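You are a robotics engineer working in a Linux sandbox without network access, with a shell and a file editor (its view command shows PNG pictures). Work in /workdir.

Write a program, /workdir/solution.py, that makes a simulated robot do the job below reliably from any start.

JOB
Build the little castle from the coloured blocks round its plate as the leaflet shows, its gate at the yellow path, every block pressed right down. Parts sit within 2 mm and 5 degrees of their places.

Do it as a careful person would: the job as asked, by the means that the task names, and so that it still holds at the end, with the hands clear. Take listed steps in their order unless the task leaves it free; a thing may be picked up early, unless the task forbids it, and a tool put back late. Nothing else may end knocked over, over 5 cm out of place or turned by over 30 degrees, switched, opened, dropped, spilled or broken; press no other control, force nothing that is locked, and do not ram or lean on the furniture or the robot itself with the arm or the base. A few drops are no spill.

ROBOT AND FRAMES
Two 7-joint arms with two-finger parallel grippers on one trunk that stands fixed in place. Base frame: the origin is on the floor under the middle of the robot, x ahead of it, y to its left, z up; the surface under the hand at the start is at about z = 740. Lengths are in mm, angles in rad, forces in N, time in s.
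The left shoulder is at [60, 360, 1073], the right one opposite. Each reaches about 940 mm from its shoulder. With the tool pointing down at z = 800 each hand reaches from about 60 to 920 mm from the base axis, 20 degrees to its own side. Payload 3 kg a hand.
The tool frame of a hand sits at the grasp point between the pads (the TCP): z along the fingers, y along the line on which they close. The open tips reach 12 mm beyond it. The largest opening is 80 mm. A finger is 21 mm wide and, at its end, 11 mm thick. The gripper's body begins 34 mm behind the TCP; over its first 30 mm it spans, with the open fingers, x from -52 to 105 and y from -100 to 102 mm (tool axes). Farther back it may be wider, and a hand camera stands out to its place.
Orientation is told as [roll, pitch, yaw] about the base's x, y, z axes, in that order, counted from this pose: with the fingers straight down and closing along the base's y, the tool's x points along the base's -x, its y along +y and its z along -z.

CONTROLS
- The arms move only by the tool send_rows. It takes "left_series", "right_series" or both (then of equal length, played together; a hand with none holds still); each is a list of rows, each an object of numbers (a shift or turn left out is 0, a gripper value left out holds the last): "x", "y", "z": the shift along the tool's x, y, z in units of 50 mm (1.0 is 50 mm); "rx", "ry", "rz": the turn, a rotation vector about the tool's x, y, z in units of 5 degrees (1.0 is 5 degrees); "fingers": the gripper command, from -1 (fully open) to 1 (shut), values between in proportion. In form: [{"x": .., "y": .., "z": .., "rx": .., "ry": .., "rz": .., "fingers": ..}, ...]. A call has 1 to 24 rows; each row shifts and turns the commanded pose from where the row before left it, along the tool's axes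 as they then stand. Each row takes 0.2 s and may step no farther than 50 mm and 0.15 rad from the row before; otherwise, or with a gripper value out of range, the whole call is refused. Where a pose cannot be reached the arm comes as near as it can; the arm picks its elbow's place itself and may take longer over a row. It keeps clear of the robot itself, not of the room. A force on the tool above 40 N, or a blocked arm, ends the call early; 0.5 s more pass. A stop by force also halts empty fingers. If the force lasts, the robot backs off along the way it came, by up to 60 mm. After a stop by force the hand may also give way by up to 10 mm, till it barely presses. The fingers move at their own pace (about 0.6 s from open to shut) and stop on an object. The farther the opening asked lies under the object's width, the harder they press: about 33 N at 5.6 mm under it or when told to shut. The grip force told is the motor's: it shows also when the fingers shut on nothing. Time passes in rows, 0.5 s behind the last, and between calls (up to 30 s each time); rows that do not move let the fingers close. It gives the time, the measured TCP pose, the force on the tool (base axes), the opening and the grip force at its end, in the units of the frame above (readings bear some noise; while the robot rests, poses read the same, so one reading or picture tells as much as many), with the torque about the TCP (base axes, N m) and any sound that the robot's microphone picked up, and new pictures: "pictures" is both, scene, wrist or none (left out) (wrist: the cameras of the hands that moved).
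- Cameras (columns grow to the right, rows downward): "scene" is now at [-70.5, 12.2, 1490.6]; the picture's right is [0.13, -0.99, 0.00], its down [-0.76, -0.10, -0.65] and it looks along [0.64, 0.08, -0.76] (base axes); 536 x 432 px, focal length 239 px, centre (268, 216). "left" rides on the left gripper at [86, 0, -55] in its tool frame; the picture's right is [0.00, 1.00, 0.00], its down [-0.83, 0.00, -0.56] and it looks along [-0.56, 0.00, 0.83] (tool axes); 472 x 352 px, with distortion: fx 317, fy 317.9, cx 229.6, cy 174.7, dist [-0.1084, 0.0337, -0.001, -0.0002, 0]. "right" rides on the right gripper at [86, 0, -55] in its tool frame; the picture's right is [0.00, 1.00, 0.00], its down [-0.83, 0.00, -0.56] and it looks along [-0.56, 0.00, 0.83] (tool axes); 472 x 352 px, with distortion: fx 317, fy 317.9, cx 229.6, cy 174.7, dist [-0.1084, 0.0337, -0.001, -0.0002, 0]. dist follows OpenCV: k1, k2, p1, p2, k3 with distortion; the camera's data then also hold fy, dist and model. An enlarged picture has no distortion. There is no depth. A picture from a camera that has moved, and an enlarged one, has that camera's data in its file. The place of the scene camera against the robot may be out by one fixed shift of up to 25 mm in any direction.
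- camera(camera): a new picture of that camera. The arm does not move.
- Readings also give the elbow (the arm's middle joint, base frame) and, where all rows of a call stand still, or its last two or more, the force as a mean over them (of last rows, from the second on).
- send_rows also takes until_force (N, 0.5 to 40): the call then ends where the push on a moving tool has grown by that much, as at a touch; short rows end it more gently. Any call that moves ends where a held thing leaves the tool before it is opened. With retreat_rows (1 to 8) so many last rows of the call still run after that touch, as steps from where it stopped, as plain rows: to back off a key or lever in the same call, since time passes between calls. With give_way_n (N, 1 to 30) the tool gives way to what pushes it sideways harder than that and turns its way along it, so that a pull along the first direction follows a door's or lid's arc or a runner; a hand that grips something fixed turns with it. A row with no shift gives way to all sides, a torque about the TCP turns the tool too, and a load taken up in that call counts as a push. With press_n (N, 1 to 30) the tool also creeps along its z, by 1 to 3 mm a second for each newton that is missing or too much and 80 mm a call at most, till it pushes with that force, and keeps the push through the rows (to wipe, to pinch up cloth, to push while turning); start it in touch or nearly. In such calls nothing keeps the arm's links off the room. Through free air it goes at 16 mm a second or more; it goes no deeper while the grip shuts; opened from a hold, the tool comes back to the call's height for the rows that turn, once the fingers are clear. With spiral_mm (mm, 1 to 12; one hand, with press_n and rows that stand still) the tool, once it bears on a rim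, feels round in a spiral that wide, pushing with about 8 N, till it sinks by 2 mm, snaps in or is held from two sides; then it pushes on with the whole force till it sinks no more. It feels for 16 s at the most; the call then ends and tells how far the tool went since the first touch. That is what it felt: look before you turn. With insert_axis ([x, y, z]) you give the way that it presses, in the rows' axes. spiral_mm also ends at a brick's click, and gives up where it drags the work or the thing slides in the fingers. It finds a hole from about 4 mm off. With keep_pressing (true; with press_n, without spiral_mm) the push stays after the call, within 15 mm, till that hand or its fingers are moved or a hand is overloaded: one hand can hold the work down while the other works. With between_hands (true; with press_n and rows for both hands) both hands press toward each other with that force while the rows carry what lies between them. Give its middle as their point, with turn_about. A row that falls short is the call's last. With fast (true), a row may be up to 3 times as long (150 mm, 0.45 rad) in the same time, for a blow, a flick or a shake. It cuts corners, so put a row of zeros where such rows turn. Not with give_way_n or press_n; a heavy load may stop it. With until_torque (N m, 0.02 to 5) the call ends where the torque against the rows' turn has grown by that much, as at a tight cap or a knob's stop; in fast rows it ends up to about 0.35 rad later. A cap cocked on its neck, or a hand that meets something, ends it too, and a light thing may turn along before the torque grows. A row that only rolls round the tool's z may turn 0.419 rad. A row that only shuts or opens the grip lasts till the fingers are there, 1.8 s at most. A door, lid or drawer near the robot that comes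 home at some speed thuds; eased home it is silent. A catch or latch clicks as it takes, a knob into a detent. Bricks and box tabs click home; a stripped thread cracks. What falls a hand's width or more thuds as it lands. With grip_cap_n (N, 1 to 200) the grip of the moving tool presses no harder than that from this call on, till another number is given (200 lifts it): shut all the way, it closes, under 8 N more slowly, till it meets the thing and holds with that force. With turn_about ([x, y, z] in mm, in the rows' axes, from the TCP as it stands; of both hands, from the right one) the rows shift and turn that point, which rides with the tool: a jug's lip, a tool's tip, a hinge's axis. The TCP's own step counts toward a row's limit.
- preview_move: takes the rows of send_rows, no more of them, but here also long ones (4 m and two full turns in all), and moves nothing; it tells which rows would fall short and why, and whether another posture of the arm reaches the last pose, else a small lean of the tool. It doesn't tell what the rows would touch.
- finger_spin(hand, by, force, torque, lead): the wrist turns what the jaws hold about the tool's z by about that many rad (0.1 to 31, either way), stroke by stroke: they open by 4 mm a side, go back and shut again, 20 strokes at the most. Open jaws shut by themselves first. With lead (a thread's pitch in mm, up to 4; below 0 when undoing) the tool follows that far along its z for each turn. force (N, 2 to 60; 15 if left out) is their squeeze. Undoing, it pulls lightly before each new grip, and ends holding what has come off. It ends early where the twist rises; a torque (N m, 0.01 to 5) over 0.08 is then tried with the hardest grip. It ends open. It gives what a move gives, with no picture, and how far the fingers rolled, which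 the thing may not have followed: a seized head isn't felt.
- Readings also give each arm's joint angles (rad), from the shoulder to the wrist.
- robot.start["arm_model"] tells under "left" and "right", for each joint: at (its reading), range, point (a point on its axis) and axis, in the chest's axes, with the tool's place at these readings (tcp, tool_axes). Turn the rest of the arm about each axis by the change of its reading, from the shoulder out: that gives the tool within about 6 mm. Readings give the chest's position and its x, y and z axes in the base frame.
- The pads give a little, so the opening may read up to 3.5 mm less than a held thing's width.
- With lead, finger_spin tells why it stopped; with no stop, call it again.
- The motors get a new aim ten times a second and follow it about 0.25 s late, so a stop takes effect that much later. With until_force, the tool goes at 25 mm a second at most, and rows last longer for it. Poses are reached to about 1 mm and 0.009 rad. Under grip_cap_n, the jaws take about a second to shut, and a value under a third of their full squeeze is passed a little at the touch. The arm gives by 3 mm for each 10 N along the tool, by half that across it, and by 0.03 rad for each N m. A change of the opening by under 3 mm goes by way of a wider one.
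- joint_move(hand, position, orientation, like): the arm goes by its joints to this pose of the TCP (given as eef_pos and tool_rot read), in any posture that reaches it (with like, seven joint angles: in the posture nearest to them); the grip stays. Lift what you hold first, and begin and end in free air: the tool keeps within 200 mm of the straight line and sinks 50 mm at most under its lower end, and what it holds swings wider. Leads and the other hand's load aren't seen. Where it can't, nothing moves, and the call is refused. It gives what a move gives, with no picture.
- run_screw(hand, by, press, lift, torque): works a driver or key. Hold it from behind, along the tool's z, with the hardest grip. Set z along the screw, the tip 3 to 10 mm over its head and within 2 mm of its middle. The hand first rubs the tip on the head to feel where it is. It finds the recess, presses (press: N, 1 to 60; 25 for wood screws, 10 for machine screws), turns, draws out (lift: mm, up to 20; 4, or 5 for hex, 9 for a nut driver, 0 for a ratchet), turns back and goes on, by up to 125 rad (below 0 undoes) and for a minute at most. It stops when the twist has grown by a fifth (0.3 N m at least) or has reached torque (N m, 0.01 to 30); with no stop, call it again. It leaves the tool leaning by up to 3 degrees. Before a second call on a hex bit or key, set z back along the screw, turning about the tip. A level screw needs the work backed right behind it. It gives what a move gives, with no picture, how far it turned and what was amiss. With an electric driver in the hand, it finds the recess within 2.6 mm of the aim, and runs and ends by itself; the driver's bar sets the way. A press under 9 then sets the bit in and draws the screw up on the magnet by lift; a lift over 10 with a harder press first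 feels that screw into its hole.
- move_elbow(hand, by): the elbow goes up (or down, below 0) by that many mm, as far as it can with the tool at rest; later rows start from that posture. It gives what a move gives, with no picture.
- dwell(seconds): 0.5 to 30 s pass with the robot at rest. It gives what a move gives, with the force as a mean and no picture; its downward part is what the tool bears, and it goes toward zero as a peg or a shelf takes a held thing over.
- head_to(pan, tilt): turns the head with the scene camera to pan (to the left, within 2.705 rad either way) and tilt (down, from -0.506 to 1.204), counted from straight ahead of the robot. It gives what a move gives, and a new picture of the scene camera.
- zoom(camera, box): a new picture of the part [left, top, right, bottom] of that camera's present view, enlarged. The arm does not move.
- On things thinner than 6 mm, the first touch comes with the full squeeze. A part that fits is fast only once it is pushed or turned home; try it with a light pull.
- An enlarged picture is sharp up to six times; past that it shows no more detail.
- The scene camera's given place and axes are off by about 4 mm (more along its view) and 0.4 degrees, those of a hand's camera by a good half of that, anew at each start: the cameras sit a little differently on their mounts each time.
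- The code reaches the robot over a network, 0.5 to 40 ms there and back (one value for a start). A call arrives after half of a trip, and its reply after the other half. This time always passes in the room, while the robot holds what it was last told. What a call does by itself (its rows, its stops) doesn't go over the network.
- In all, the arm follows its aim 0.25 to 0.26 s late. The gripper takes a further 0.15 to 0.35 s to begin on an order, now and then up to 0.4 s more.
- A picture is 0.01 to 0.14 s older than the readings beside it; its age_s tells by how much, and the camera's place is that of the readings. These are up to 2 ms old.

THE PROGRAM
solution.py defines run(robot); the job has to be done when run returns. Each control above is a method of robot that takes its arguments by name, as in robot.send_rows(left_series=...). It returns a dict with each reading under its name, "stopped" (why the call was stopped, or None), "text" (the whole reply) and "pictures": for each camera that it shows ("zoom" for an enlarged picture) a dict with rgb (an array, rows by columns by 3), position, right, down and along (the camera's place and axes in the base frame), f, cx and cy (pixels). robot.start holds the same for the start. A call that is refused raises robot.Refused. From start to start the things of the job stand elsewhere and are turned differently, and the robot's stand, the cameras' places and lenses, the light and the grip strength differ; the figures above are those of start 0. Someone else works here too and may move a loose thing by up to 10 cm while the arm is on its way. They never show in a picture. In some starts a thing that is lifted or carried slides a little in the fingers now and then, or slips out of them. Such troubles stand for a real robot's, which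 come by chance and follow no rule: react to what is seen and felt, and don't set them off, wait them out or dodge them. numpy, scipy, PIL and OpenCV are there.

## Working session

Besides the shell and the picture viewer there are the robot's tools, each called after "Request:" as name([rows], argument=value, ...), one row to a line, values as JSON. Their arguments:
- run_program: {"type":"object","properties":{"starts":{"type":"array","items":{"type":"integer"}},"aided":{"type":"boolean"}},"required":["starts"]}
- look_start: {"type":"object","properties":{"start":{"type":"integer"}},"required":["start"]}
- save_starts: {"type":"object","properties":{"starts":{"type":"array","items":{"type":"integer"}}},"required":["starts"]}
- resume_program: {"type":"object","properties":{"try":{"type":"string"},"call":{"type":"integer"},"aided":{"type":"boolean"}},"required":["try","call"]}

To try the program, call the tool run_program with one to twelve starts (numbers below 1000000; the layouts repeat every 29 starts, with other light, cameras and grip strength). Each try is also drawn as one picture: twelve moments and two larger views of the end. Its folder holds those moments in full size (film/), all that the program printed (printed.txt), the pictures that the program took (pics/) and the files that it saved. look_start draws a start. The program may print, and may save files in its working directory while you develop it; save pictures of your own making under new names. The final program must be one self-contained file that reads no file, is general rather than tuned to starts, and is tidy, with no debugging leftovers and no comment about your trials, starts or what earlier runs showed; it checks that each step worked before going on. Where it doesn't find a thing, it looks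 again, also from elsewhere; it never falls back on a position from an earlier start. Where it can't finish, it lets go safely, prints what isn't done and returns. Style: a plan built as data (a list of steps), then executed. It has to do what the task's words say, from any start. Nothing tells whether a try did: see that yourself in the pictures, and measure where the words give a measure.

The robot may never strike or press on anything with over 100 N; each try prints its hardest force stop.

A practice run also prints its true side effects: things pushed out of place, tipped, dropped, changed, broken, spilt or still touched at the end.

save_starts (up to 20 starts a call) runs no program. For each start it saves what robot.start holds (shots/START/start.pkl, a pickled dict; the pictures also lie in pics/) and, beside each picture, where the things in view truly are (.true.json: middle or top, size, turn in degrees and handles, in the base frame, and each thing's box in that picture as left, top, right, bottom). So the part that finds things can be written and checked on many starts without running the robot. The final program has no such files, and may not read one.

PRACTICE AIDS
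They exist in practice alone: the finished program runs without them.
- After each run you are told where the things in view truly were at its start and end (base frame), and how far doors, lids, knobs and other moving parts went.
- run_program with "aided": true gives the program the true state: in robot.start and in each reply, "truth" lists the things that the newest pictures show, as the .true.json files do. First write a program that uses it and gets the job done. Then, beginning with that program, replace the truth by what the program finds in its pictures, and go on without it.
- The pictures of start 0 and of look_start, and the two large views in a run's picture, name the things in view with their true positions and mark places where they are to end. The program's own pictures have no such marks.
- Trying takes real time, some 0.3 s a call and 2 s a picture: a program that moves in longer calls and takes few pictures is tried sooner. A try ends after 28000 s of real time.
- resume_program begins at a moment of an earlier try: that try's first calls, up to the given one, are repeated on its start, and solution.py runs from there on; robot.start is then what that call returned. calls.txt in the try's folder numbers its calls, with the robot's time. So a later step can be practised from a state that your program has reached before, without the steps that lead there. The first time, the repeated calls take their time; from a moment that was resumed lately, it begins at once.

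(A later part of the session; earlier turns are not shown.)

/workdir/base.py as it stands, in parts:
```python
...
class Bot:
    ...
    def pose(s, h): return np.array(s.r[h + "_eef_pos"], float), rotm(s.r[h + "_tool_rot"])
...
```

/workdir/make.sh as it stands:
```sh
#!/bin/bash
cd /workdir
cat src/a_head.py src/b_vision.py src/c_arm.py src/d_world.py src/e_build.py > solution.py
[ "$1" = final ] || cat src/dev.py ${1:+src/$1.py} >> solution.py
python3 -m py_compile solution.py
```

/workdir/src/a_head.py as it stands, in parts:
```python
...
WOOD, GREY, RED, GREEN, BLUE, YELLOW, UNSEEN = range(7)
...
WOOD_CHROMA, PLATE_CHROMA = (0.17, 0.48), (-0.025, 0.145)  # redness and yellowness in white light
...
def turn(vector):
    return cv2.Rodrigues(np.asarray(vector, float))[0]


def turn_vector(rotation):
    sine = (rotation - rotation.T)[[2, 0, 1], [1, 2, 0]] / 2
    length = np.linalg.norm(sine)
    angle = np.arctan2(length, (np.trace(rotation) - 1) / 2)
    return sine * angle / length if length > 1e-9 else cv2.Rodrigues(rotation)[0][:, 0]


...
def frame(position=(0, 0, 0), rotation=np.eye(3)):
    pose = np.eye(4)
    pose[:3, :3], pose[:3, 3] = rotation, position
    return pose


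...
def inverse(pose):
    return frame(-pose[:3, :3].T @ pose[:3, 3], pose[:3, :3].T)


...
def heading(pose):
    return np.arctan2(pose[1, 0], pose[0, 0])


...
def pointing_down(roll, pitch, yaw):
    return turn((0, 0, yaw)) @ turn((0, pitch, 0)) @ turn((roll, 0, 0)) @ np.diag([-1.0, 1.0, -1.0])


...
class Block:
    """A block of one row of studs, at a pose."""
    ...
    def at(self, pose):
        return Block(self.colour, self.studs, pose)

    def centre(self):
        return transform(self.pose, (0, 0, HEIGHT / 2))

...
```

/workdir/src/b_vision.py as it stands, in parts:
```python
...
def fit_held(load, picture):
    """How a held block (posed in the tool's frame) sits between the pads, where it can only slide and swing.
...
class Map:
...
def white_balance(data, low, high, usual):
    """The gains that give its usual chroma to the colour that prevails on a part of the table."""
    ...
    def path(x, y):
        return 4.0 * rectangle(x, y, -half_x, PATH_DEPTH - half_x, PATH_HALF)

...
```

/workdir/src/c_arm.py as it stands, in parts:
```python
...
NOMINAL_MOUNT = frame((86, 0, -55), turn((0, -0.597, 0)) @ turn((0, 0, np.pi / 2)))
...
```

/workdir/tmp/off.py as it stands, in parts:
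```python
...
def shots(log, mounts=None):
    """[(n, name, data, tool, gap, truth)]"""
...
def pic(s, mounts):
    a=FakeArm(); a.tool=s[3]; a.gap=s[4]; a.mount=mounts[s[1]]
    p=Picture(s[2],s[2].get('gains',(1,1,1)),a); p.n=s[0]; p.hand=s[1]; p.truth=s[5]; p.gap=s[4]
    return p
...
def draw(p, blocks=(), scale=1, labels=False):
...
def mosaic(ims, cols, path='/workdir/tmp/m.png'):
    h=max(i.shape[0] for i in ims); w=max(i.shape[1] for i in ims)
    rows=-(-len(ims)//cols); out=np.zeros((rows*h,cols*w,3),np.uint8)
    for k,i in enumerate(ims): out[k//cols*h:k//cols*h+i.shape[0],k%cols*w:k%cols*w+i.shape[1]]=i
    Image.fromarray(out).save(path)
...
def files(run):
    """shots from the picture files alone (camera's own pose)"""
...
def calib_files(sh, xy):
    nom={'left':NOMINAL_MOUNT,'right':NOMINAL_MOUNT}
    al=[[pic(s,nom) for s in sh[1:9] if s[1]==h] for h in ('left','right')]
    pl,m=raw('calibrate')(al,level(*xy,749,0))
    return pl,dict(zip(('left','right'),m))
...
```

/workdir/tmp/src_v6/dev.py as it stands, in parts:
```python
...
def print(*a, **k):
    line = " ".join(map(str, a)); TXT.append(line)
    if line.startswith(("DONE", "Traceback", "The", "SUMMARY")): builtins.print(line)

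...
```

```bash
cd /workdir; ls runs/038_start336/pics/*.png | sed 's/.*\///' | sort -n | tr '\n' ' '; grep -n camera runs/038_start336/calls.txt | awk '{print $1}' | cut -d: -f2 | tr '\n' ' '; cat runs/038_start336/pics/640_right.json; cat src/probe.py
```

```text
000_left.png 000_right.png 000_scene.png 009_scene.png 012_right.png 016_left.png 019_left.png 024_left.png 027_left.png 034_right.png 037_right.png 041_right.png 045_right.png 052_left.png 054_left.png 057_left.png 059_left.png 063_right.png 065_right.png 068_right.png 070_right.png 075_left.png 085_left.png 094_left.png 103_left.png 111_left.png 122_left.png 143_right.png 154_right.png 174_left.png 182_left.png 202_right.png 212_right.png 231_left.png 238_left.png 255_right.png 262_right.png 279_left.png 288_left.png 306_right.png 315_right.png 333_left.png 341_left.png 361_right.png 371_right.png 391_right.png 398_right.png 407_right.png 415_right.png 433_left.png 441_left.png 460_right.png 469_right.png 489_left.png 495_left.png 513_left.png 516_left.png 518_left.png 520_left.png 522_left.png 526_right.png 528_right.png 531_right.png 533_right.png 537_left.png 539_left.png 541_left.png 543_left.png 545_left.png 548_left.png 555_left.png 562_left.png 569_left.png 589_right.png 598_right.png 605_right.png 612_right.png 619_right.png 632_right.png 640_right.png 656_left.png 658_left.png 660_left.png 662_left.png 665_right.png 667_right.png 669_right.png 671_right.png 674_left.png 676_left.png 678_left.png 680_left.png 682_left.png 684_left.png 689_right.png 691_right.png 693_right.png 695_right.png 697_right.png 699_right.png 701_right.png 703_right.png 705_right.png 709_left.png 711_left.png 713_left.png 715_left.png 718_right.png 720_right.png 722_right.png 724_right.png 727_left.png 729_left.png 732_left.png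 734_left.png 736_left.png 738_left.png 742_right.png 744_right.png 746_right.png 748_right.png 750_right.png 752_right.png 754_right.png 756_right.png 758_right.png 762_left.png 764_left.png 766_left.png 768_left.png 771_right.png 773_right.png 776_right.png 778_right.png 781_left.png 783_left.png 785_left.png 787_left.png 789_left.png 791_left.png 795_right.png 797_right.png 799_right.png 801_right.png 803_right.png 805_right.png 807_right.png 809_right.png 811_right.png 815_left.png 817_left.png 819_left.png 821_left.png 825_right.png 827_right.png 829_right.png 831_right.png 834_left.png 836_left.png 838_left.png 840_left.png 842_left.png 844_left.png 848_right.png 850_right.png 852_right.png 854_right.png 856_right.png 858_right.png 860_right.png 862_right.png 864_right.png 868_left.png 870_left.png 872_left.png 875_left.png 879_right.png 881_right.png 883_right.png 885_right.png 888_left.png 890_left.png 892_left.png 894_left.png 896_left.png 898_left.png 902_right.png 904_right.png 906_right.png 908_right.png 910_right.png 912_right.png 914_right.png 916_right.png 918_right.png 923_left.png 925_left.png 927_left.png 929_left.png 932_right.png 934_right.png 936_right.png 938_right.png 941_left.png 943_left.png 945_left.png 947_left.png 949_left.png 951_left.png 955_right.png 957_right.png 959_right.png 961_right.png 963_right.png 965_right.png 967_right.png 969_right.png 971_right.png 976_left.png 978_left.png 980_left.png 982_left.png 985_right.png 987_right.png 989_right.png 991_right.png 994_left.png 996_left.png 998_left.png 1000_left.png 1002_left.png 1004_left.png 1008_right.png 1010_right.png 1012_right.png 1014_right.png 1016_right.png 1018_right.png 1020_right.png 1022_right.png 1024_right.png 1028_left.png 1030_left.png 1033_left.png 1035_left.png 1038_right.png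 1040_right.png 1042_right.png 1044_right.png 1047_left.png 1049_left.png 1051_left.png 1053_left.png 1055_left.png 1057_left.png 1061_right.png 1063_right.png 1065_right.png 1067_right.png 1069_right.png 1071_right.png 1073_right.png 1075_right.png 1077_right.png 1081_left.png 1083_left.png 1085_left.png 1087_left.png 1091_right.png 1093_right.png 1095_right.png 1097_right.png 1100_left.png 1102_left.png 1104_left.png 1106_left.png 1108_left.png 1110_left.png 1114_right.png 1116_right.png 1118_right.png 1120_right.png 1122_right.png 1124_right.png 1126_right.png 1128_right.png 1130_right.png 9 12 14 18 20 25 27 30 33 38 40 42 44 47 49 51 53 57 65 72 80 87 97 115 125 143 151 169 178 196 202 218 225 240 249 266 274 291 299 318 327 346 353 361 369 386 394 412 421 440 446 463 466 468 470 472 476 478 480 482 486 488 490 492 494 497 503 510 517 536 545 552 559 565 578 586 601 603 605 607 610 612 614 616 619 621 623 625 627 629 633 635 637 639 641 643 645 647 649 653 655 657 659 662 664 666 668 671 673 675 677 679 681 685 687 689 691 693 695 697 699 701 705 707 709 711 714 716 718 720 723 725 727 729 731 733 737 739 741 743 745 747 749 751 753 757 759 761 763 766 768 770 772 775 777 779 781 783 785 789 791 793 795 797 799 801 803 805 809 811 813 815 819 821 823 825 828 830 832 834 836 838 842 844 846 848 850 852 854 856 858 862 864 866 868 871 873 875 877 880 882 884 886 888 890 894 896 898 900 902 904 906 908 910 914 916 918 920 923 925 927 929 932 934 936 938 940 942 946 948 950 952 954 956 958 960 962 966 968 970 972 975 977 979 981 984 986 988 990 992 994 998 1000 1002 1004 1006 1008 1010 1012 1014 1018 1020 1022 1024 1027 1029 1031 1033 1036 1038 1040 1042 1044 1046 1050 1052 1054 1056 1058 1060 1062 1064 1066 {"position": [462.3, 57.9, 1077.4], "right": [-0.0053, 1.0, 0.0034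], "down": [0.8254, 0.0025, 0.5645], "along": [0.5645, 0.0058, -0.8254], "f": 317.0, "cx": 229.6, "cy": 174.7, "fy": 317.9, "dist": [-0.1084, 0.0337, -0.001, -0.0002, 0], "model": "radial", "age_s": 0.111}
def rescue(site): return None

def _run(robot):
    site = Site(robot)
    slots = [Slot(1, c, 1, 0, 0, k, "across") for k, c in enumerate((GREEN, GREEN, YELLOW, YELLOW))]
    for slot in slots:
        if not fill(site, slot): return
    arm = site.arms[0]
    site.park(site.arms[1:])
    top = transform(site.built[-1].pose, (0, 0, HEIGHT))
    R = pointing_down(0, 0, heading(site.plate))
    site.travel(arm, frame(top + (0, 0, 40), R), 40)
    for sy in (0, -30, -50, 50, -70, -87, 87, -102):
        row = []
        for sign in (-1, 1):
            xs = (82, 76, 70, 64, 59, 54, 49, 44, 39, 34) if sign < 0 else (125, 110, 95, 82, 70, 64, 59, 54, 49, 44, 39, 34)
            if sign > 0 and abs(sy) > 60: xs = xs[3:]
            for sx in xs:
                sx *= sign
                at = lambda z: frame(top - R @ np.array([sx, sy, z]), R)
                if np.linalg.norm(arm.aim[:2, 3] - at(0)[:2, 3]) > 25:
                    arm.move(frame((arm.aim[0, 3], arm.aim[1, 3], top[2] + 25), R)); arm.move(at(25))
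                arm.move(at(-26))
                hit = arm.feel(DOWN, [(60, 2.5)], 2.5)
                p = transform(inverse(arm.tool), top)
                row.append("%.0f:%s" % (p[0], "%.0f" % p[2] if hit else "-"))
                arm.move(at(-26))
                if hit and p[2] > -37: break
        print("SUMMARY y", sy, " ".join(row))
    arm.move(lifted(arm.aim, 100))
```

```bash
cd /workdir; cat > tmp/a1.py <<'E'
import sys; sys.path.insert(0,'/workdir/tmp')
from off import *
run='038_start336'
sh=files(run)
xy=np.array([588.3,-59.8])
nom={'left':NOMINAL_MOUNT,'right':NOMINAL_MOUNT}
G={}
for s in sh[:9]:
    s[2]['gains']=G[s[1]]=white_balance(s[2],xy-80,xy+80,PLATE_CHROMA)
    print(s[0],s[1],G[s[1]])
for s in sh[9:]: s[2]['gains']=G[s[1]]
pl,m=calib_files(sh,xy)
print(pl[:3,3],np.degrees(heading(pl)))
for k in m:
    d=inverse(NOMINAL_MOUNT)@m[k]; print(k,d[:3,3],np.degrees(turn_vector(d[:3,:3])))
ims=[]
for s in sh:
    if s[0] in (598,605,612,619,640,569,562):
        s=s[:4]+(32.2,None)
        p=pic(s,m)
        col,st={640:(RED,1),569:(YELLOW,2),562:(YELLOW,2)}.get(s[0],(YELLOW,1))
        load=Block(col,st,inverse(frame((0,0,36),pointing_down(0,0,0))))
        f=fit_held(load,p)
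        if f is None: print(s[0],None); ims.append(draw(p,[],2)); continue
        d=f.pose@inverse(load.pose)
        print(s[0],'tool',s[3][:3,3],'rot',np.degrees(turn_vector(s[3][:3,:3]@pointing_down(0,0,heading(s[3])+np.pi).T)),'shift',d[:3,3],np.degrees(turn_vector(d[:3,:3])[1]),'centre',f.at(s[3]@f.pose).centre())
        ims.append(draw(p,[f.at(s[3]@f.pose)],2)[150:,150:800])
mosaic(ims[2:],3)
E
python3 tmp/a1.py
```

```text
12 right [0.94 1.   1.04]
16 left [0.94 1.   1.05]
19 left [0.97 1.   1.01]
24 left [0.95 1.   1.04]
27 left [0.95 1.   1.03]
34 right [0.94 1.   1.04]
37 right [0.96 1.   1.01]
41 right [0.94 1.   1.04]
45 right [0.95 1.   1.02]
[588.14 -60.54 749.04] 0.1996661499369284
left [ 1.74 -1.21  6.75] [-0.06  0.22 -0.11]
right [ 3.74  0.41 -0.1 ] [-0.02 -0.38 -0.15]
562 None
569 tool [550.48 -60.6  984.09] rot [0.2  0.21 0.  ] shift [0.96 0.   1.15] 0.02298276431828866 centre [550.44 -59.6  975.94]
598 tool [ 551.88 -172.57  974.64] rot [-0.18 -0.07  0.  ] shift [ 0.63  0.   -3.58] 0.3661162088757298 centre [ 551.88 -173.25  971.22]
605 tool [ 552.5  -174.58  980.85] rot [-1.52 -0.03  0.  ] shift [ 0.66  0.   -3.51] 0.33362182012921143 centre [ 552.5  -175.38  977.38]
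612 tool [ 552.25 -174.47  981.99] rot [-2.1  -0.02  0.  ] shift [-1.55  0.   -2.15] -1.26835238547977 centre [ 552.24 -172.95  977.08]
619 tool [ 551.18 -171.92  974.94] rot [-9.97  0.19 -0.02] shift [-2.    0.   -1.49] -0.9850099111361911 centre [ 551.15 -170.78  969.15]
640 tool [ 548.45   58.54 1022.65] rot [ 0.19 -0.16  0.  ] shift [-0.7   0.   -0.45] 0.3690298084442707 centre [ 549.13   58.57 1016.1 ]
```

View /workdir/tmp/m.png

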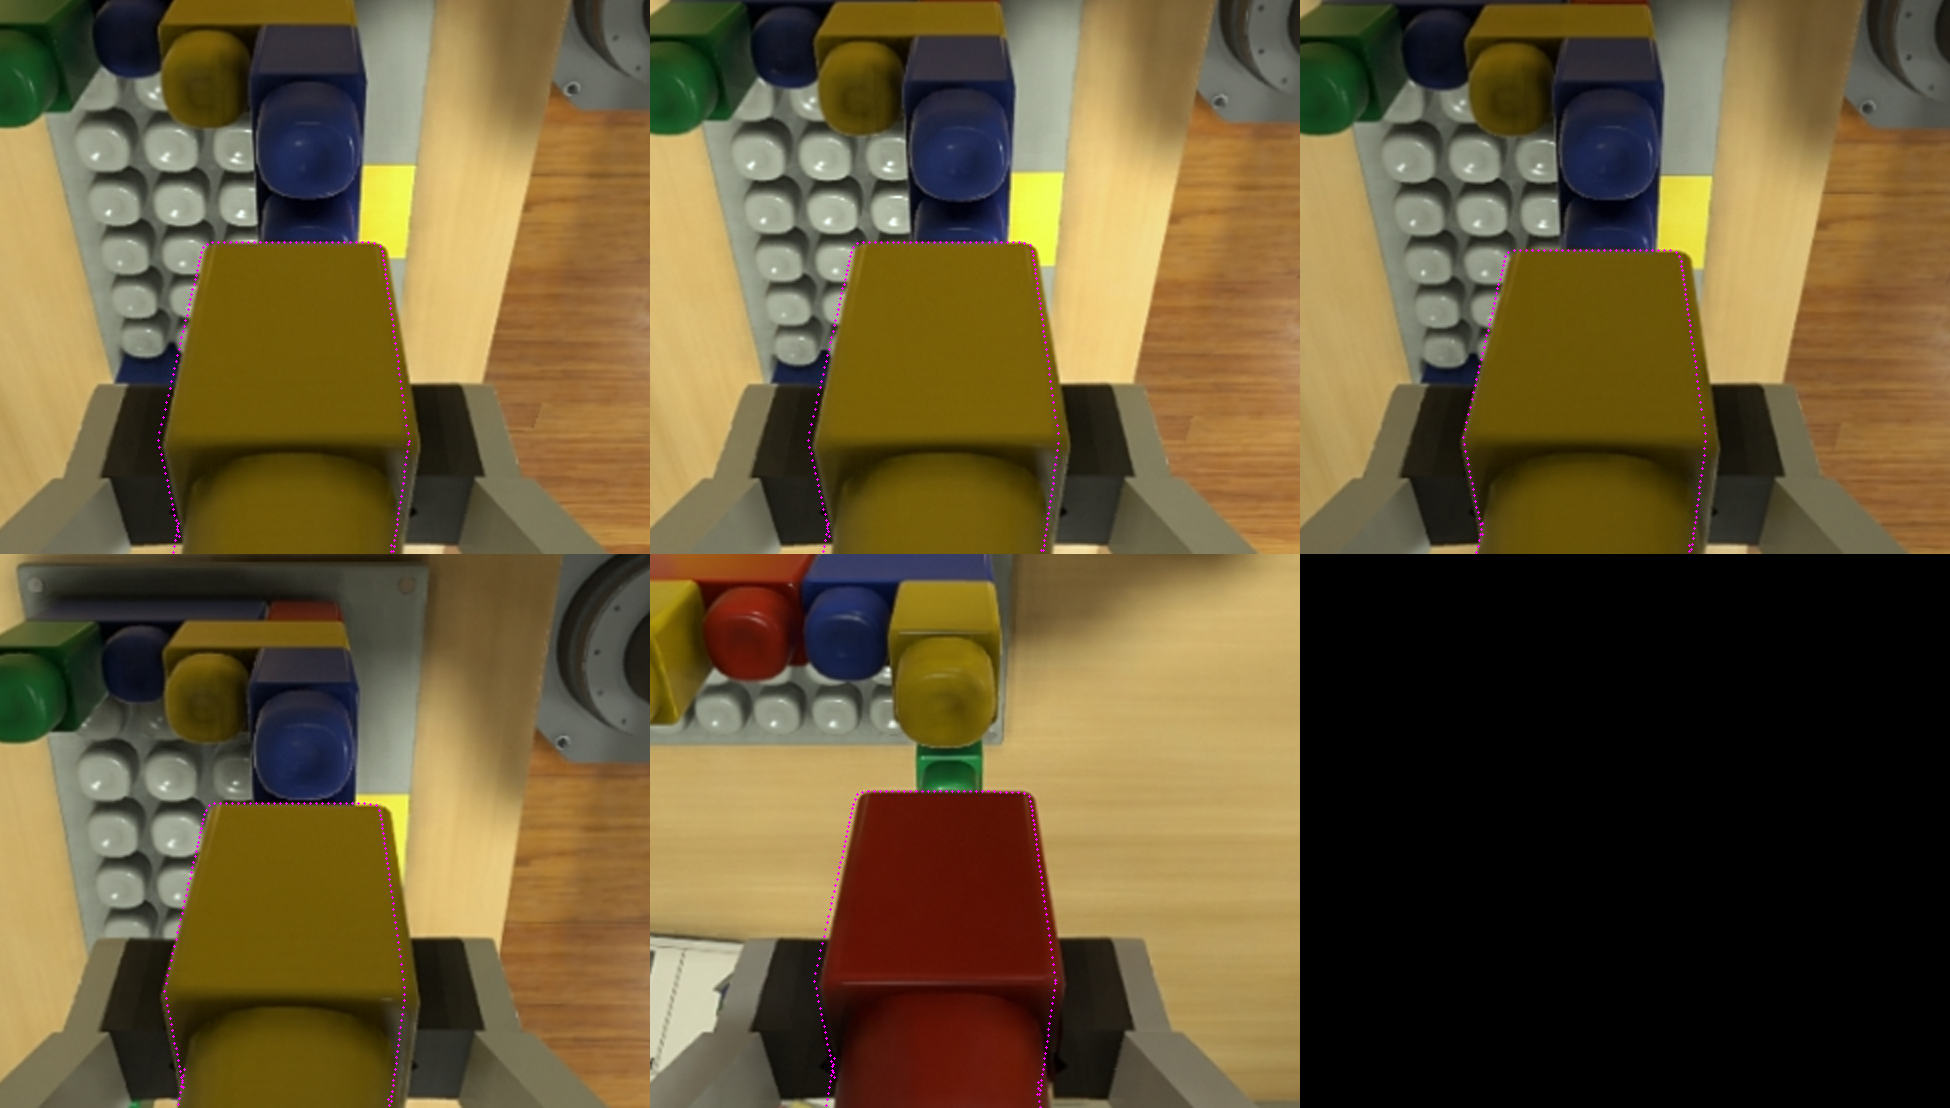

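```bash
cd /workdir; cat > tmp/a2.py <<'E'
import sys; sys.path.insert(0,'/workdir/tmp')
from off import *
log=pickle.load(open('/workdir/runs/039_start336/log.pkl','rb'))
for s in shots(log)[:60:3]:
    d=s[2]; R=np.c_[d['right'],d['down'],d['along']]; u,_,vt=np.linalg.svd(R)
    m=inverse(NOMINAL_MOUNT)@inverse(s[3])@frame(d['position'],u@vt)
    print(s[0],s[1],m[:3,3],np.degrees(turn_vector(m[:3,:3])),d['age_s'])
E
python3 tmp/a2.py
```

```text
9 right [ 1.23 -0.49  0.4 ] [-0.02 -0.03 -0.04] 0.109
18 left [ 0.56  1.46 -0.45] [-0.03  0.03  0.03] 0.111
27 right [ 0.87 -0.93  0.13] [ 0.03 -0.02 -0.03] 0.095
38 left [-0.79  0.37 -0.72] [ 0.08 -0.05 -0.1 ] 0.119
44 left [-0.95  0.11 -1.14] [0.   0.01 0.04] 0.093
51 right [ 1.46 -0.16  0.75] [ 0.08 -0.07 -0.09] 0.098
65 left [ 0.2   1.48 -0.27] [-0.12 -0.03 -0.02] 0.109
89 left [-0.47  1.29 -0.14] [-0.   -0.01 -0.06] 0.114
128 right [ 1.08 -0.67  0.68] [ 0.04  0.03 -0.02] 0.118
175 right [-0.07  0.97  1.59] [-0.02  0.03 -0.04] 0.093
183 left [-1.02  0.54 -0.49] [-0.03 -0.04 -0.04] 0.092
190 right [ 0.76 -0.33  0.78] [ 0.03  0.03 -0.1 ] 0.089
196 right [ 1.05 -0.21  0.49] [-0.01  0.04 -0.01] 0.105
202 right [-0.19  0.63  1.42] [-0.04  0.01 -0.  ] 0.098
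216 right [0.2  1.17 1.32] [ 0.06  0.03 -0.03] 0.107
259 right [1.66 0.44 0.58] [-0.02 -0.06 -0.05] 0.093
288 left [-0.91  1.02 -0.81] [-0.02  0.01 -0.1 ] 0.102
329 left [-0.06  2.01  0.04] [-0.01 -0.01 -0.06] 0.094
363 right [-0.13  0.94  1.65] [0.06 0.05 0.01] 0.093
395 right [-0.31  0.88  1.7 ] [-0.02 -0.    0.01] 0.119
```

```bash
cd /workdir; cat > tmp/a3.py <<'E'
import sys; sys.path.insert(0,'/workdir/tmp')
from off import *
run='038_start336'
sh=files(run)
xy=np.array([588.3,-59.8])
G={}
for s in sh[:9]:
    s[2]['gains']=G[s[1]]=white_balance(s[2],xy-80,xy+80,PLATE_CHROMA)
for s in sh[9:]: s[2]['gains']=G[s[1]]
m={'left':NOMINAL_MOUNT@frame((2.7,-1.02,5.88),turn(np.radians((-0.19,0.07,-0.02)))),'right':NOMINAL_MOUNT@frame((1.78,-1.14,0.62),turn(np.radians((-0.34,-0.02,0.19))))}
ims=[]
nom=inverse(frame((0,0,36),pointing_down(0,0,0)))
prev=nom
for s in sh:
    if s[0] in (598,605,612,619,640):
        s=s[:4]+(32.2,None)
        p=pic(s,m)
        col,st={640:(RED,1)}.get(s[0],(YELLOW,1))
        load=Block(col,st,nom if s[0] in(598,640) else prev)
        f=fit_held(load,p)
        prev=f.pose
        d=f.pose@inverse(nom)
        print(s[0],'shift',d[:3,3],np.degrees(turn_vector(d[:3,:3])[1]),'bottom',f.pose[:3,3])
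        ims.append(draw(p,[f.at(s[3]@f.pose)],3)[500:,400:1030])
mosaic(ims,3)
E
python3 tmp/a3.py
```

```text
598 shift [-1.32  0.    1.24] -1.276737658324311 bottom [-2.12  0.   37.23]
605 shift [-1.42  0.    1.7 ] -1.6744552462980289 bottom [-2.47  0.   37.69]
612 shift [-1.46  0.   -0.6 ] -1.482422197135239 bottom [-2.4   0.   35.39]
619 shift [-0.55  0.   -1.9 ] -0.6756329209193753 bottom [-0.98  0.   34.1 ]
640 shift [0.32 0.   0.21] -0.39158250877826023 bottom [ 0.08  0.   36.21]
```

View /workdir/tmp/m.png

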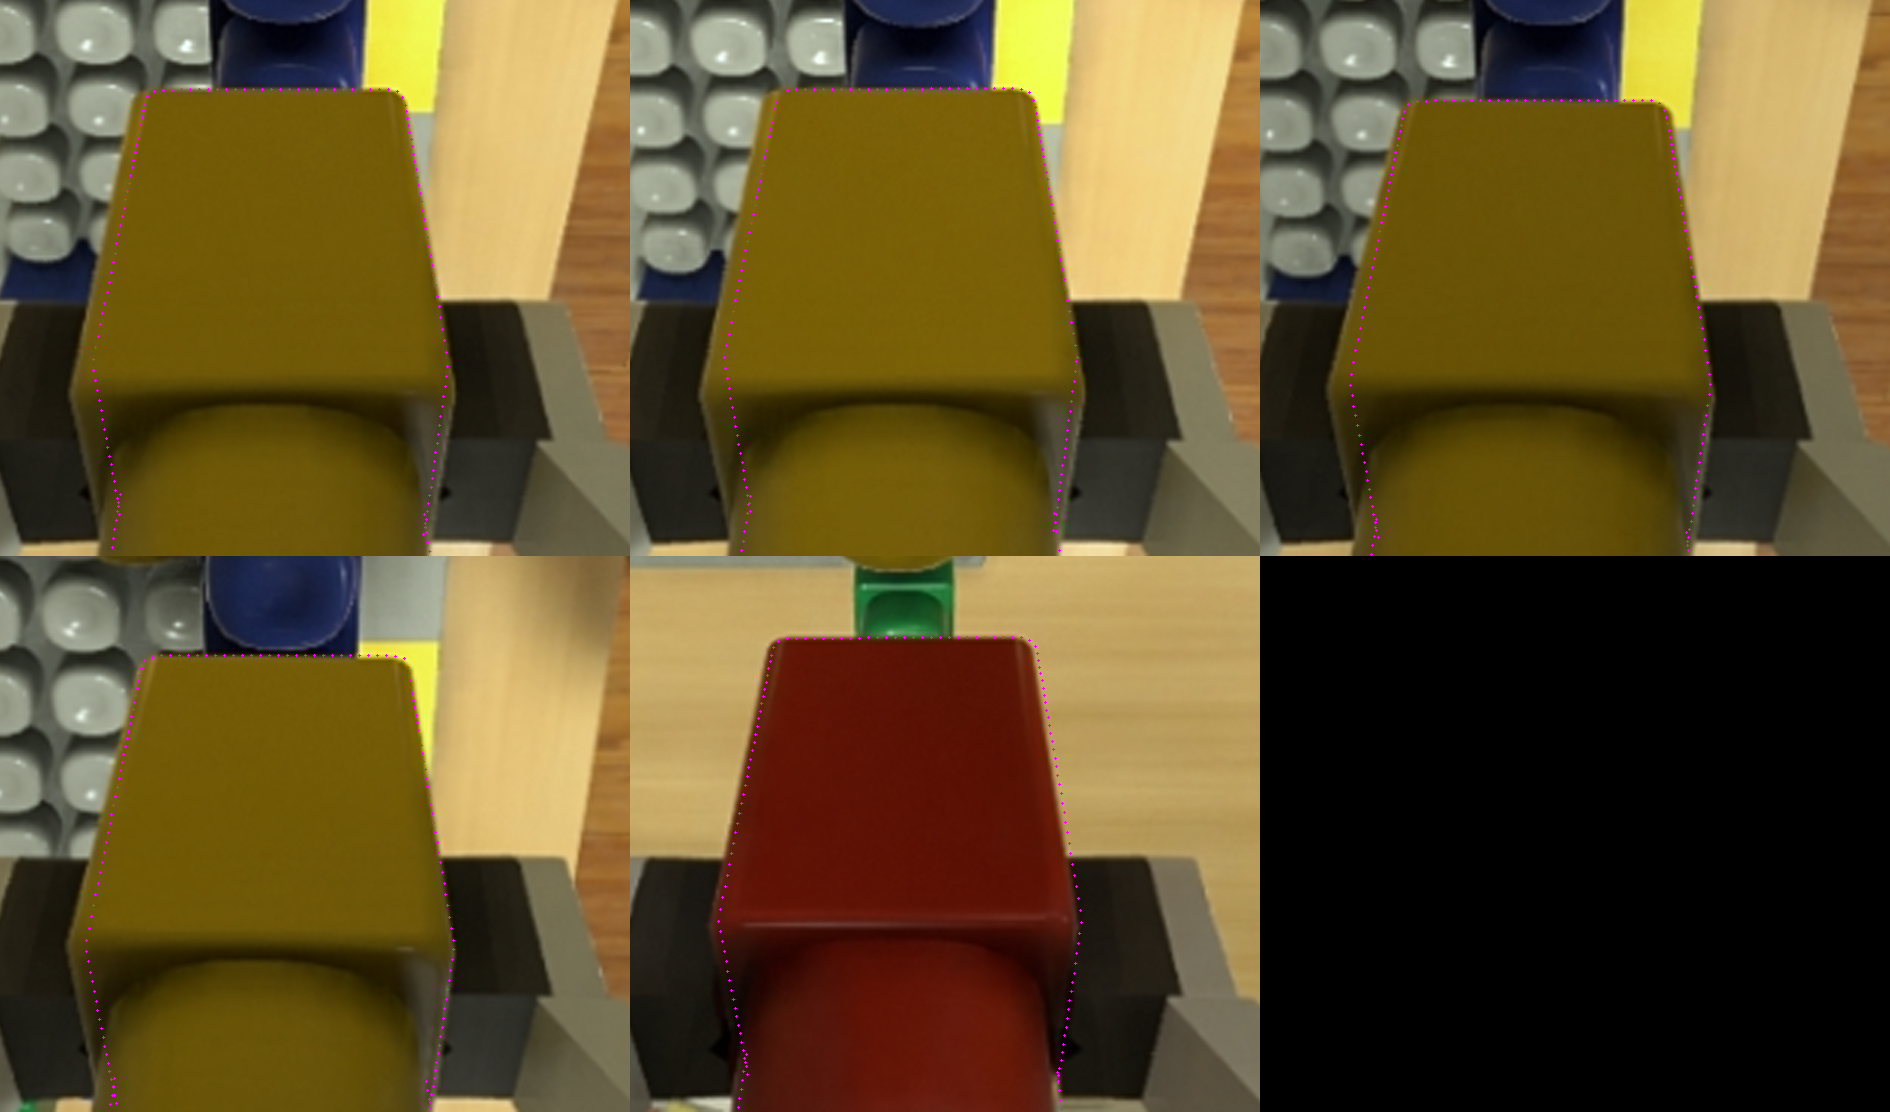

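```bash
cd /workdir; cat > solution.py <<'E'
import numpy as np
def show(r, h="right"):
    print(r["t"], r[h+"_eef_pos"], r[h+"_tool_rot"], "F", r[h+"_force"], "T", r[h+"_ft_torque"], "gap", r[h+"_finger_gap"], r[h+"_finger_force"], r.get("stopped"))
def tr(r):
    for t in r.get("truth") or []:
        if "stud" in t["name"] and t["centre"][2] > 850 and t["centre"][1] > 0: print("   ", t)
def run(robot):
    show(robot.start)
    r = robot.camera(camera="right"); tr(r)
    r = robot.camera(camera="scene"); tr(r)
    for i in range(10):
        r = robot.send_rows(right_series=[{"z": 1.25/50}]*2, until_force=30)
        show(r)
        if i % 2 == 1: tr(robot.camera(camera="right"))
        if r["stopped"]: break
E
```

```text
(no output)
```

Request:
resume_program(try="038_start336", call=590, aided=true)

```text
start 336: the program ran to its end; ended at 1135 s after 17 calls; force stops 0; side effects: castle block is still touched; picture: runs/040_start336/film.png
truly, at the start (base frame, mm): three-stud castle block middle [781.0, 179.0, 769.0], turned -57.0 degrees; three-stud castle block middle [781.0, -436.0, 769.0], turned 116.0 degrees; three-stud castle block middle [612.0, -276.0, 769.0], turned -87.0 degrees; three-stud castle block middle [674.0, 318.0, 769.0], turned 34.0 degrees; two-stud castle block middle [491.0, -327.0, 769.0], turned -62.0 degrees; two-stud castle block middle [707.0, 66.0, 769.0], turned -102.0 degrees; one-stud castle block middle [566.0, 130.0, 769.0], turned -45.0 degrees; one-stud castle block middle [726.0, -186.0, 769.0], turned 121.0 degrees; two-stud castle block middle [689.0, 200.0, 769.0], turned -93.0 degrees; two-stud castle block middle [523.0, -433.0, 769.0], turned 81.0 degrees; four-stud castle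 block middle [798.0, -276.0, 769.0], turned -77.0 degrees; two-stud castle block middle [627.0, 135.0, 769.0], turned -85.0 degrees; two-stud castle block middle [721.0, -43.0, 769.0], turned -88.0 degrees; one-stud castle block middle [700.0, -263.0, 769.0], turned -81.0 degrees; one-stud castle block middle [514.0, 286.0, 769.0], turned -92.0 degrees; two-stud castle block middle [899.0, 266.0, 769.0], turned -114.0 degrees
truly, at the end (base frame, mm): three-stud castle block middle [617.0, 55.0, 778.0], turned 0.0 degrees; three-stud castle block middle [551.0, -142.0, 778.0], turned -90.0 degrees; three-stud castle block middle [551.0, 22.0, 778.0], turned 90.0 degrees; two-stud castle block middle [567.0, -175.0, 818.0], turned 0.0 degrees; two-stud castle block middle [613.0, 135.0, 773.0], turned -8.0 degrees; one-stud castle block middle [650.0, 55.0, 818.0], turned -90.0 degrees; one-stud castle block middle [704.0, -182.0, 760.0], turned 90.0 degrees; two-stud castle block middle [552.0, 6.0, 818.0], turned -90.0 degrees; two-stud castle block middle [551.0, -126.0, 818.0], turned 90.0 degrees; four-stud castle block middle [552.0, -60.0, 858.0], turned 89.0 degrees; two-stud castle block middle [554.0, 41.0, 858.0], turned 89.0 degrees; two-stud castle block middle [551.0, -159.0, 858.0], turned -90.0 degrees; one-stud castle block middle [551.0, -175.0, 898.0], turned -90.0 degrees; one-stud castle block middle [558.0, 60.0, 896.0], turned -90.0 degrees; two-stud castle block middle [552.0, -60.0, 898.0], turned 89.0 degrees; one-stud castle block middle [547.0, 61.0, 946.0], turned -90.0 degrees
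name': 'two-stud castle block', 'centre': [551.0, 40.0, 857.0], 'size': [66.0, 33.0, 58.0], 'yaw': 90.0, 'tilt': 3, 'foot_top_z': [826.0, 889.0]}
    {'name': 'one-stud castle block', 'centre': [552.0, 59.0, 896.0], 'size': [33.0, 33.0, 58.0], 'yaw': -90.0, 'tilt': 3, 'foot_top_z': [866.0, 926.0]}
    {'name': 'one-stud castle block', 'centre': [547.0, 61.0, 954.0], 'size': [33.0, 33.0, 58.0], 'yaw': -90.0, 'tilt': 2, 'foot_top_z': [924.0, 983.0]}
1129.9 [546.1, 60.6, 957.8] [0.007, -0.014, 0.007] F [-0.4, 1.8, 19.0] T [-0.07, -0.28, 0.04] gap 32.4 24.0 None
1130.8 [546.3, 60.8, 955.4] [0.009, -0.016, 0.007] F [-1.1, 2.2, 18.1] T [-0.05, -0.33, 0.07] gap 32.5 24.0 None
    {'name': 'two-stud castle block', 'centre': [552.0, 41.0, 858.0], 'size': [66.0, 33.0, 58.0], 'yaw': 89.0, 'tilt': 4, 'foot_top_z': [826.0, 889.0]}
    {'name': 'one-stud castle block', 'centre': [555.0, 60.0, 896.0], 'size': [33.0, 33.0, 58.0], 'yaw': -91.0, 'tilt': 4, 'foot_top_z': [866.0, 927.0]}
    {'name': 'one-stud castle block', 'centre': [548.0, 61.0, 951.0], 'size': [33.0, 33.0, 58.0], 'yaw': -90.0, 'tilt': 8, 'foot_top_z': [920.0, 982.0]}
1131.8 [545.6, 60.5, 952.6] [0.01, -0.016, 0.007] F [-1.0, 3.5, 16.7] T [0.02, -0.31, 0.01] gap 32.5 24.4 None
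1132.7 [546.0, 60.9, 950.8] [0.012, -0.016, 0.007] F [-0.8, 2.4, 18.0] T [-0.02, -0.42, 0.03] gap 32.5 23.8 None
    {'name': 'two-stud castle block', 'centre': [553.0, 41.0, 858.0], 'size': [66.0, 33.0, 58.0], 'yaw': 89.0, 'tilt': 5, 'foot_top_z': [826.0, 890.0]}
    {'name': 'one-stud castle block', 'centre': [557.0, 60.0, 896.0], 'size': [33.0, 33.0, 58.0], 'yaw': -90.0, 'tilt': 6, 'foot_top_z': [865.0, 928.0]}
    {'name': 'one-stud castle block', 'centre': [548.0, 61.0, 948.0], 'size': [33.0, 33.0, 58.0], 'yaw': -90.0, 'tilt': 17, 'foot_top_z': [915.0, 981.0]}
1133.7 [545.8, 60.7, 947.7] [0.009, -0.014, 0.007] F [-0.7, 2.3, 16.6] T [0.0, -0.27, 0.02] gap 32.4 24.0 None
1134.6 [545.2, 60.8, 946.8] [0.01, -0.016, 0.009] F [-1.7, 4.0, 20.1] T [0.08, -0.31, 0.02] gap 32.5 23.9 None
    {'name': 'two-stud castle block', 'centre': [554.0, 41.0, 858.0], 'size': [66.0, 33.0, 58.0], 'yaw': 89.0, 'tilt': 6, 'foot_top_z': [826.0, 891.0]}
    {'name': 'one-stud castle block', 'centre': [558.0, 60.0, 896.0], 'size': [33.0, 33.0, 58.0], 'yaw': -90.0, 'tilt': 6, 'foot_top_z': [865.0, 928.0]}
    {'name': 'one-stud castle block', 'centre': [547.0, 61.0, 946.0], 'size': [33.0, 33.0, 58.0], 'yaw': -90.0, 'tilt': 23, 'foot_top_z': [912.0, 979.0]}
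```

```bash
cd /workdir; ./make.sh final; head -20 runs/040_start336/printed.txt; ls runs/040_start336/pics
```

```text
1125.0 [546.0, 58.8, 960.8] [0.004, -0.005, 0.005] F [-1.2, -0.4, 3.0] T [-0.03, -0.04, -0.03] gap 32.0 24.2 stopped in row 14 (right hand): the force on the tool changed by as much as was asked; the commanded pose now lies on the row's line, as far along as the tool got
    {'name': 'two-stud castle block', 'centre': [551.0, 40.0, 858.0], 'size': [66.0, 33.0, 58.0], 'yaw': 90.0, 'tilt': 1, 'foot_top_z': [828.0, 888.0]}
    {'name': 'one-stud castle block', 'centre': [551.0, 57.0, 897.0], 'size': [33.0, 33.0, 58.0], 'yaw': -90.0, 'tilt': 1, 'foot_top_z': [868.0, 927.0]}
    {'name': 'two-stud castle block', 'centre': [551.0, 40.0, 858.0], 'size': [66.0, 33.0, 58.0], 'yaw': 90.0, 'tilt': 1, 'foot_top_z': [828.0, 888.0]}
    {'name': 'one-stud castle block', 'centre': [551.0, 57.0, 897.0], 'size': [33.0, 33.0, 58.0], 'yaw': -90.0, 'tilt': 1, 'foot_top_z': [868.0, 927.0]}
    {'name': 'one-stud castle block', 'centre': [547.0, 59.0, 955.0], 'size': [33.0, 33.0, 58.0], 'yaw': -90.0, 'tilt': 1, 'foot_top_z': [926.0, 984.0]}
1126.1 [545.5, 58.5, 960.6] [0.005, -0.004, 0.007] F [-0.2, 0.8, 7.5] T [-0.03, -0.13, 0.01] gap 32.0 24.0 None
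1127.0 [546.0, 59.2, 960.1] [0.005, -0.007, 0.007] F [0.1, 1.4, 11.3] T [-0.05, -0.16, 0.06] gap 32.0 23.4 None
    {'name': 'two-stud castle block', 'centre': [551.0, 40.0, 858.0], 'size': [66.0, 33.0, 58.0], 'yaw': 90.0, 'tilt': 2, 'foot_top_z': [827.0, 888.0]}
    {'name': 'one-stud castle block', 'centre': [551.0, 57.0, 897.0], 'size': [33.0, 33.0, 58.0], 'yaw': -90.0, 'tilt': 2, 'foot_top_z': [867.0, 927.0]}
    {'name': 'one-stud castle block', 'centre': [546.0, 59.0, 955.0], 'size': [33.0, 33.0, 58.0], 'yaw': -90.0, 'tilt': 1, 'foot_top_z': [925.0, 984.0]}
1128.0 [546.3, 60.6, 959.8] [0.007, -0.011, 0.007] F [-0.3, 1.2, 13.1] T [-0.1, -0.24, 0.06] gap 32.0 24.0 None
1128.9 [545.8, 60.9, 959.1] [0.007, -0.014, 0.007] F [-0.8, 2.3, 15.9] T [-0.06, -0.28, 0.06] gap 32.0 24.2 None
    {'name': 'two-stud castle block', 'centre': [551.0, 40.0, 857.0], 'size': [66.0, 33.0, 58.0], 'yaw': 90.0, 'tilt': 3, 'foot_top_z': [826.0, 889.0]}
    {'name': 'one-stud castle block', 'centre': [552.0, 59.0, 896.0], 'size': [33.0, 33.0, 58.0], 'yaw': -90.0, 'tilt': 3, 'foot_top_z': [866.0, 926.0]}
    {'name': 'one-stud castle block', 'centre': [547.0, 61.0, 954.0], 'size': [33.0, 33.0, 58.0], 'yaw': -90.0, 'tilt': 2, 'foot_top_z': [924.0, 983.0]}
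1129.9 [546.1, 60.6, 957.8] [0.007, -0.014, 0.007] F [-0.4, 1.8, 19.0] T [-0.07, -0.28, 0.04] gap 32.4 24.0 None
1130.8 [546.3, 60.8, 955.4] [0.009, -0.016, 0.007] F [-1.1, 2.2, 18.1] T [-0.05, -0.33, 0.07] gap 32.5 24.0 None
    {'name': 'two-stud castle block', 'centre': [552.0, 41.0, 858.0], 'size': [66.0, 33.0, 58.0], 'yaw': 89.0, 'tilt': 4, 'foot_top_z': [826.0, 889.0]}
    {'name': 'one-stud castle block', 'centre': [555.0, 60.0, 896.0], 'size': [33.0, 33.0, 58.0], 'yaw': -91.0, 'tilt': 4, 'foot_top_z': [866.0, 927.0]}
646_right.json
646_right.png
647_scene.json
647_scene.png
650_right.json
650_right.png
653_right.json
653_right.png
656_right.json
656_right.png
659_right.json
659_right.png
662_right.json
662_right.png
```

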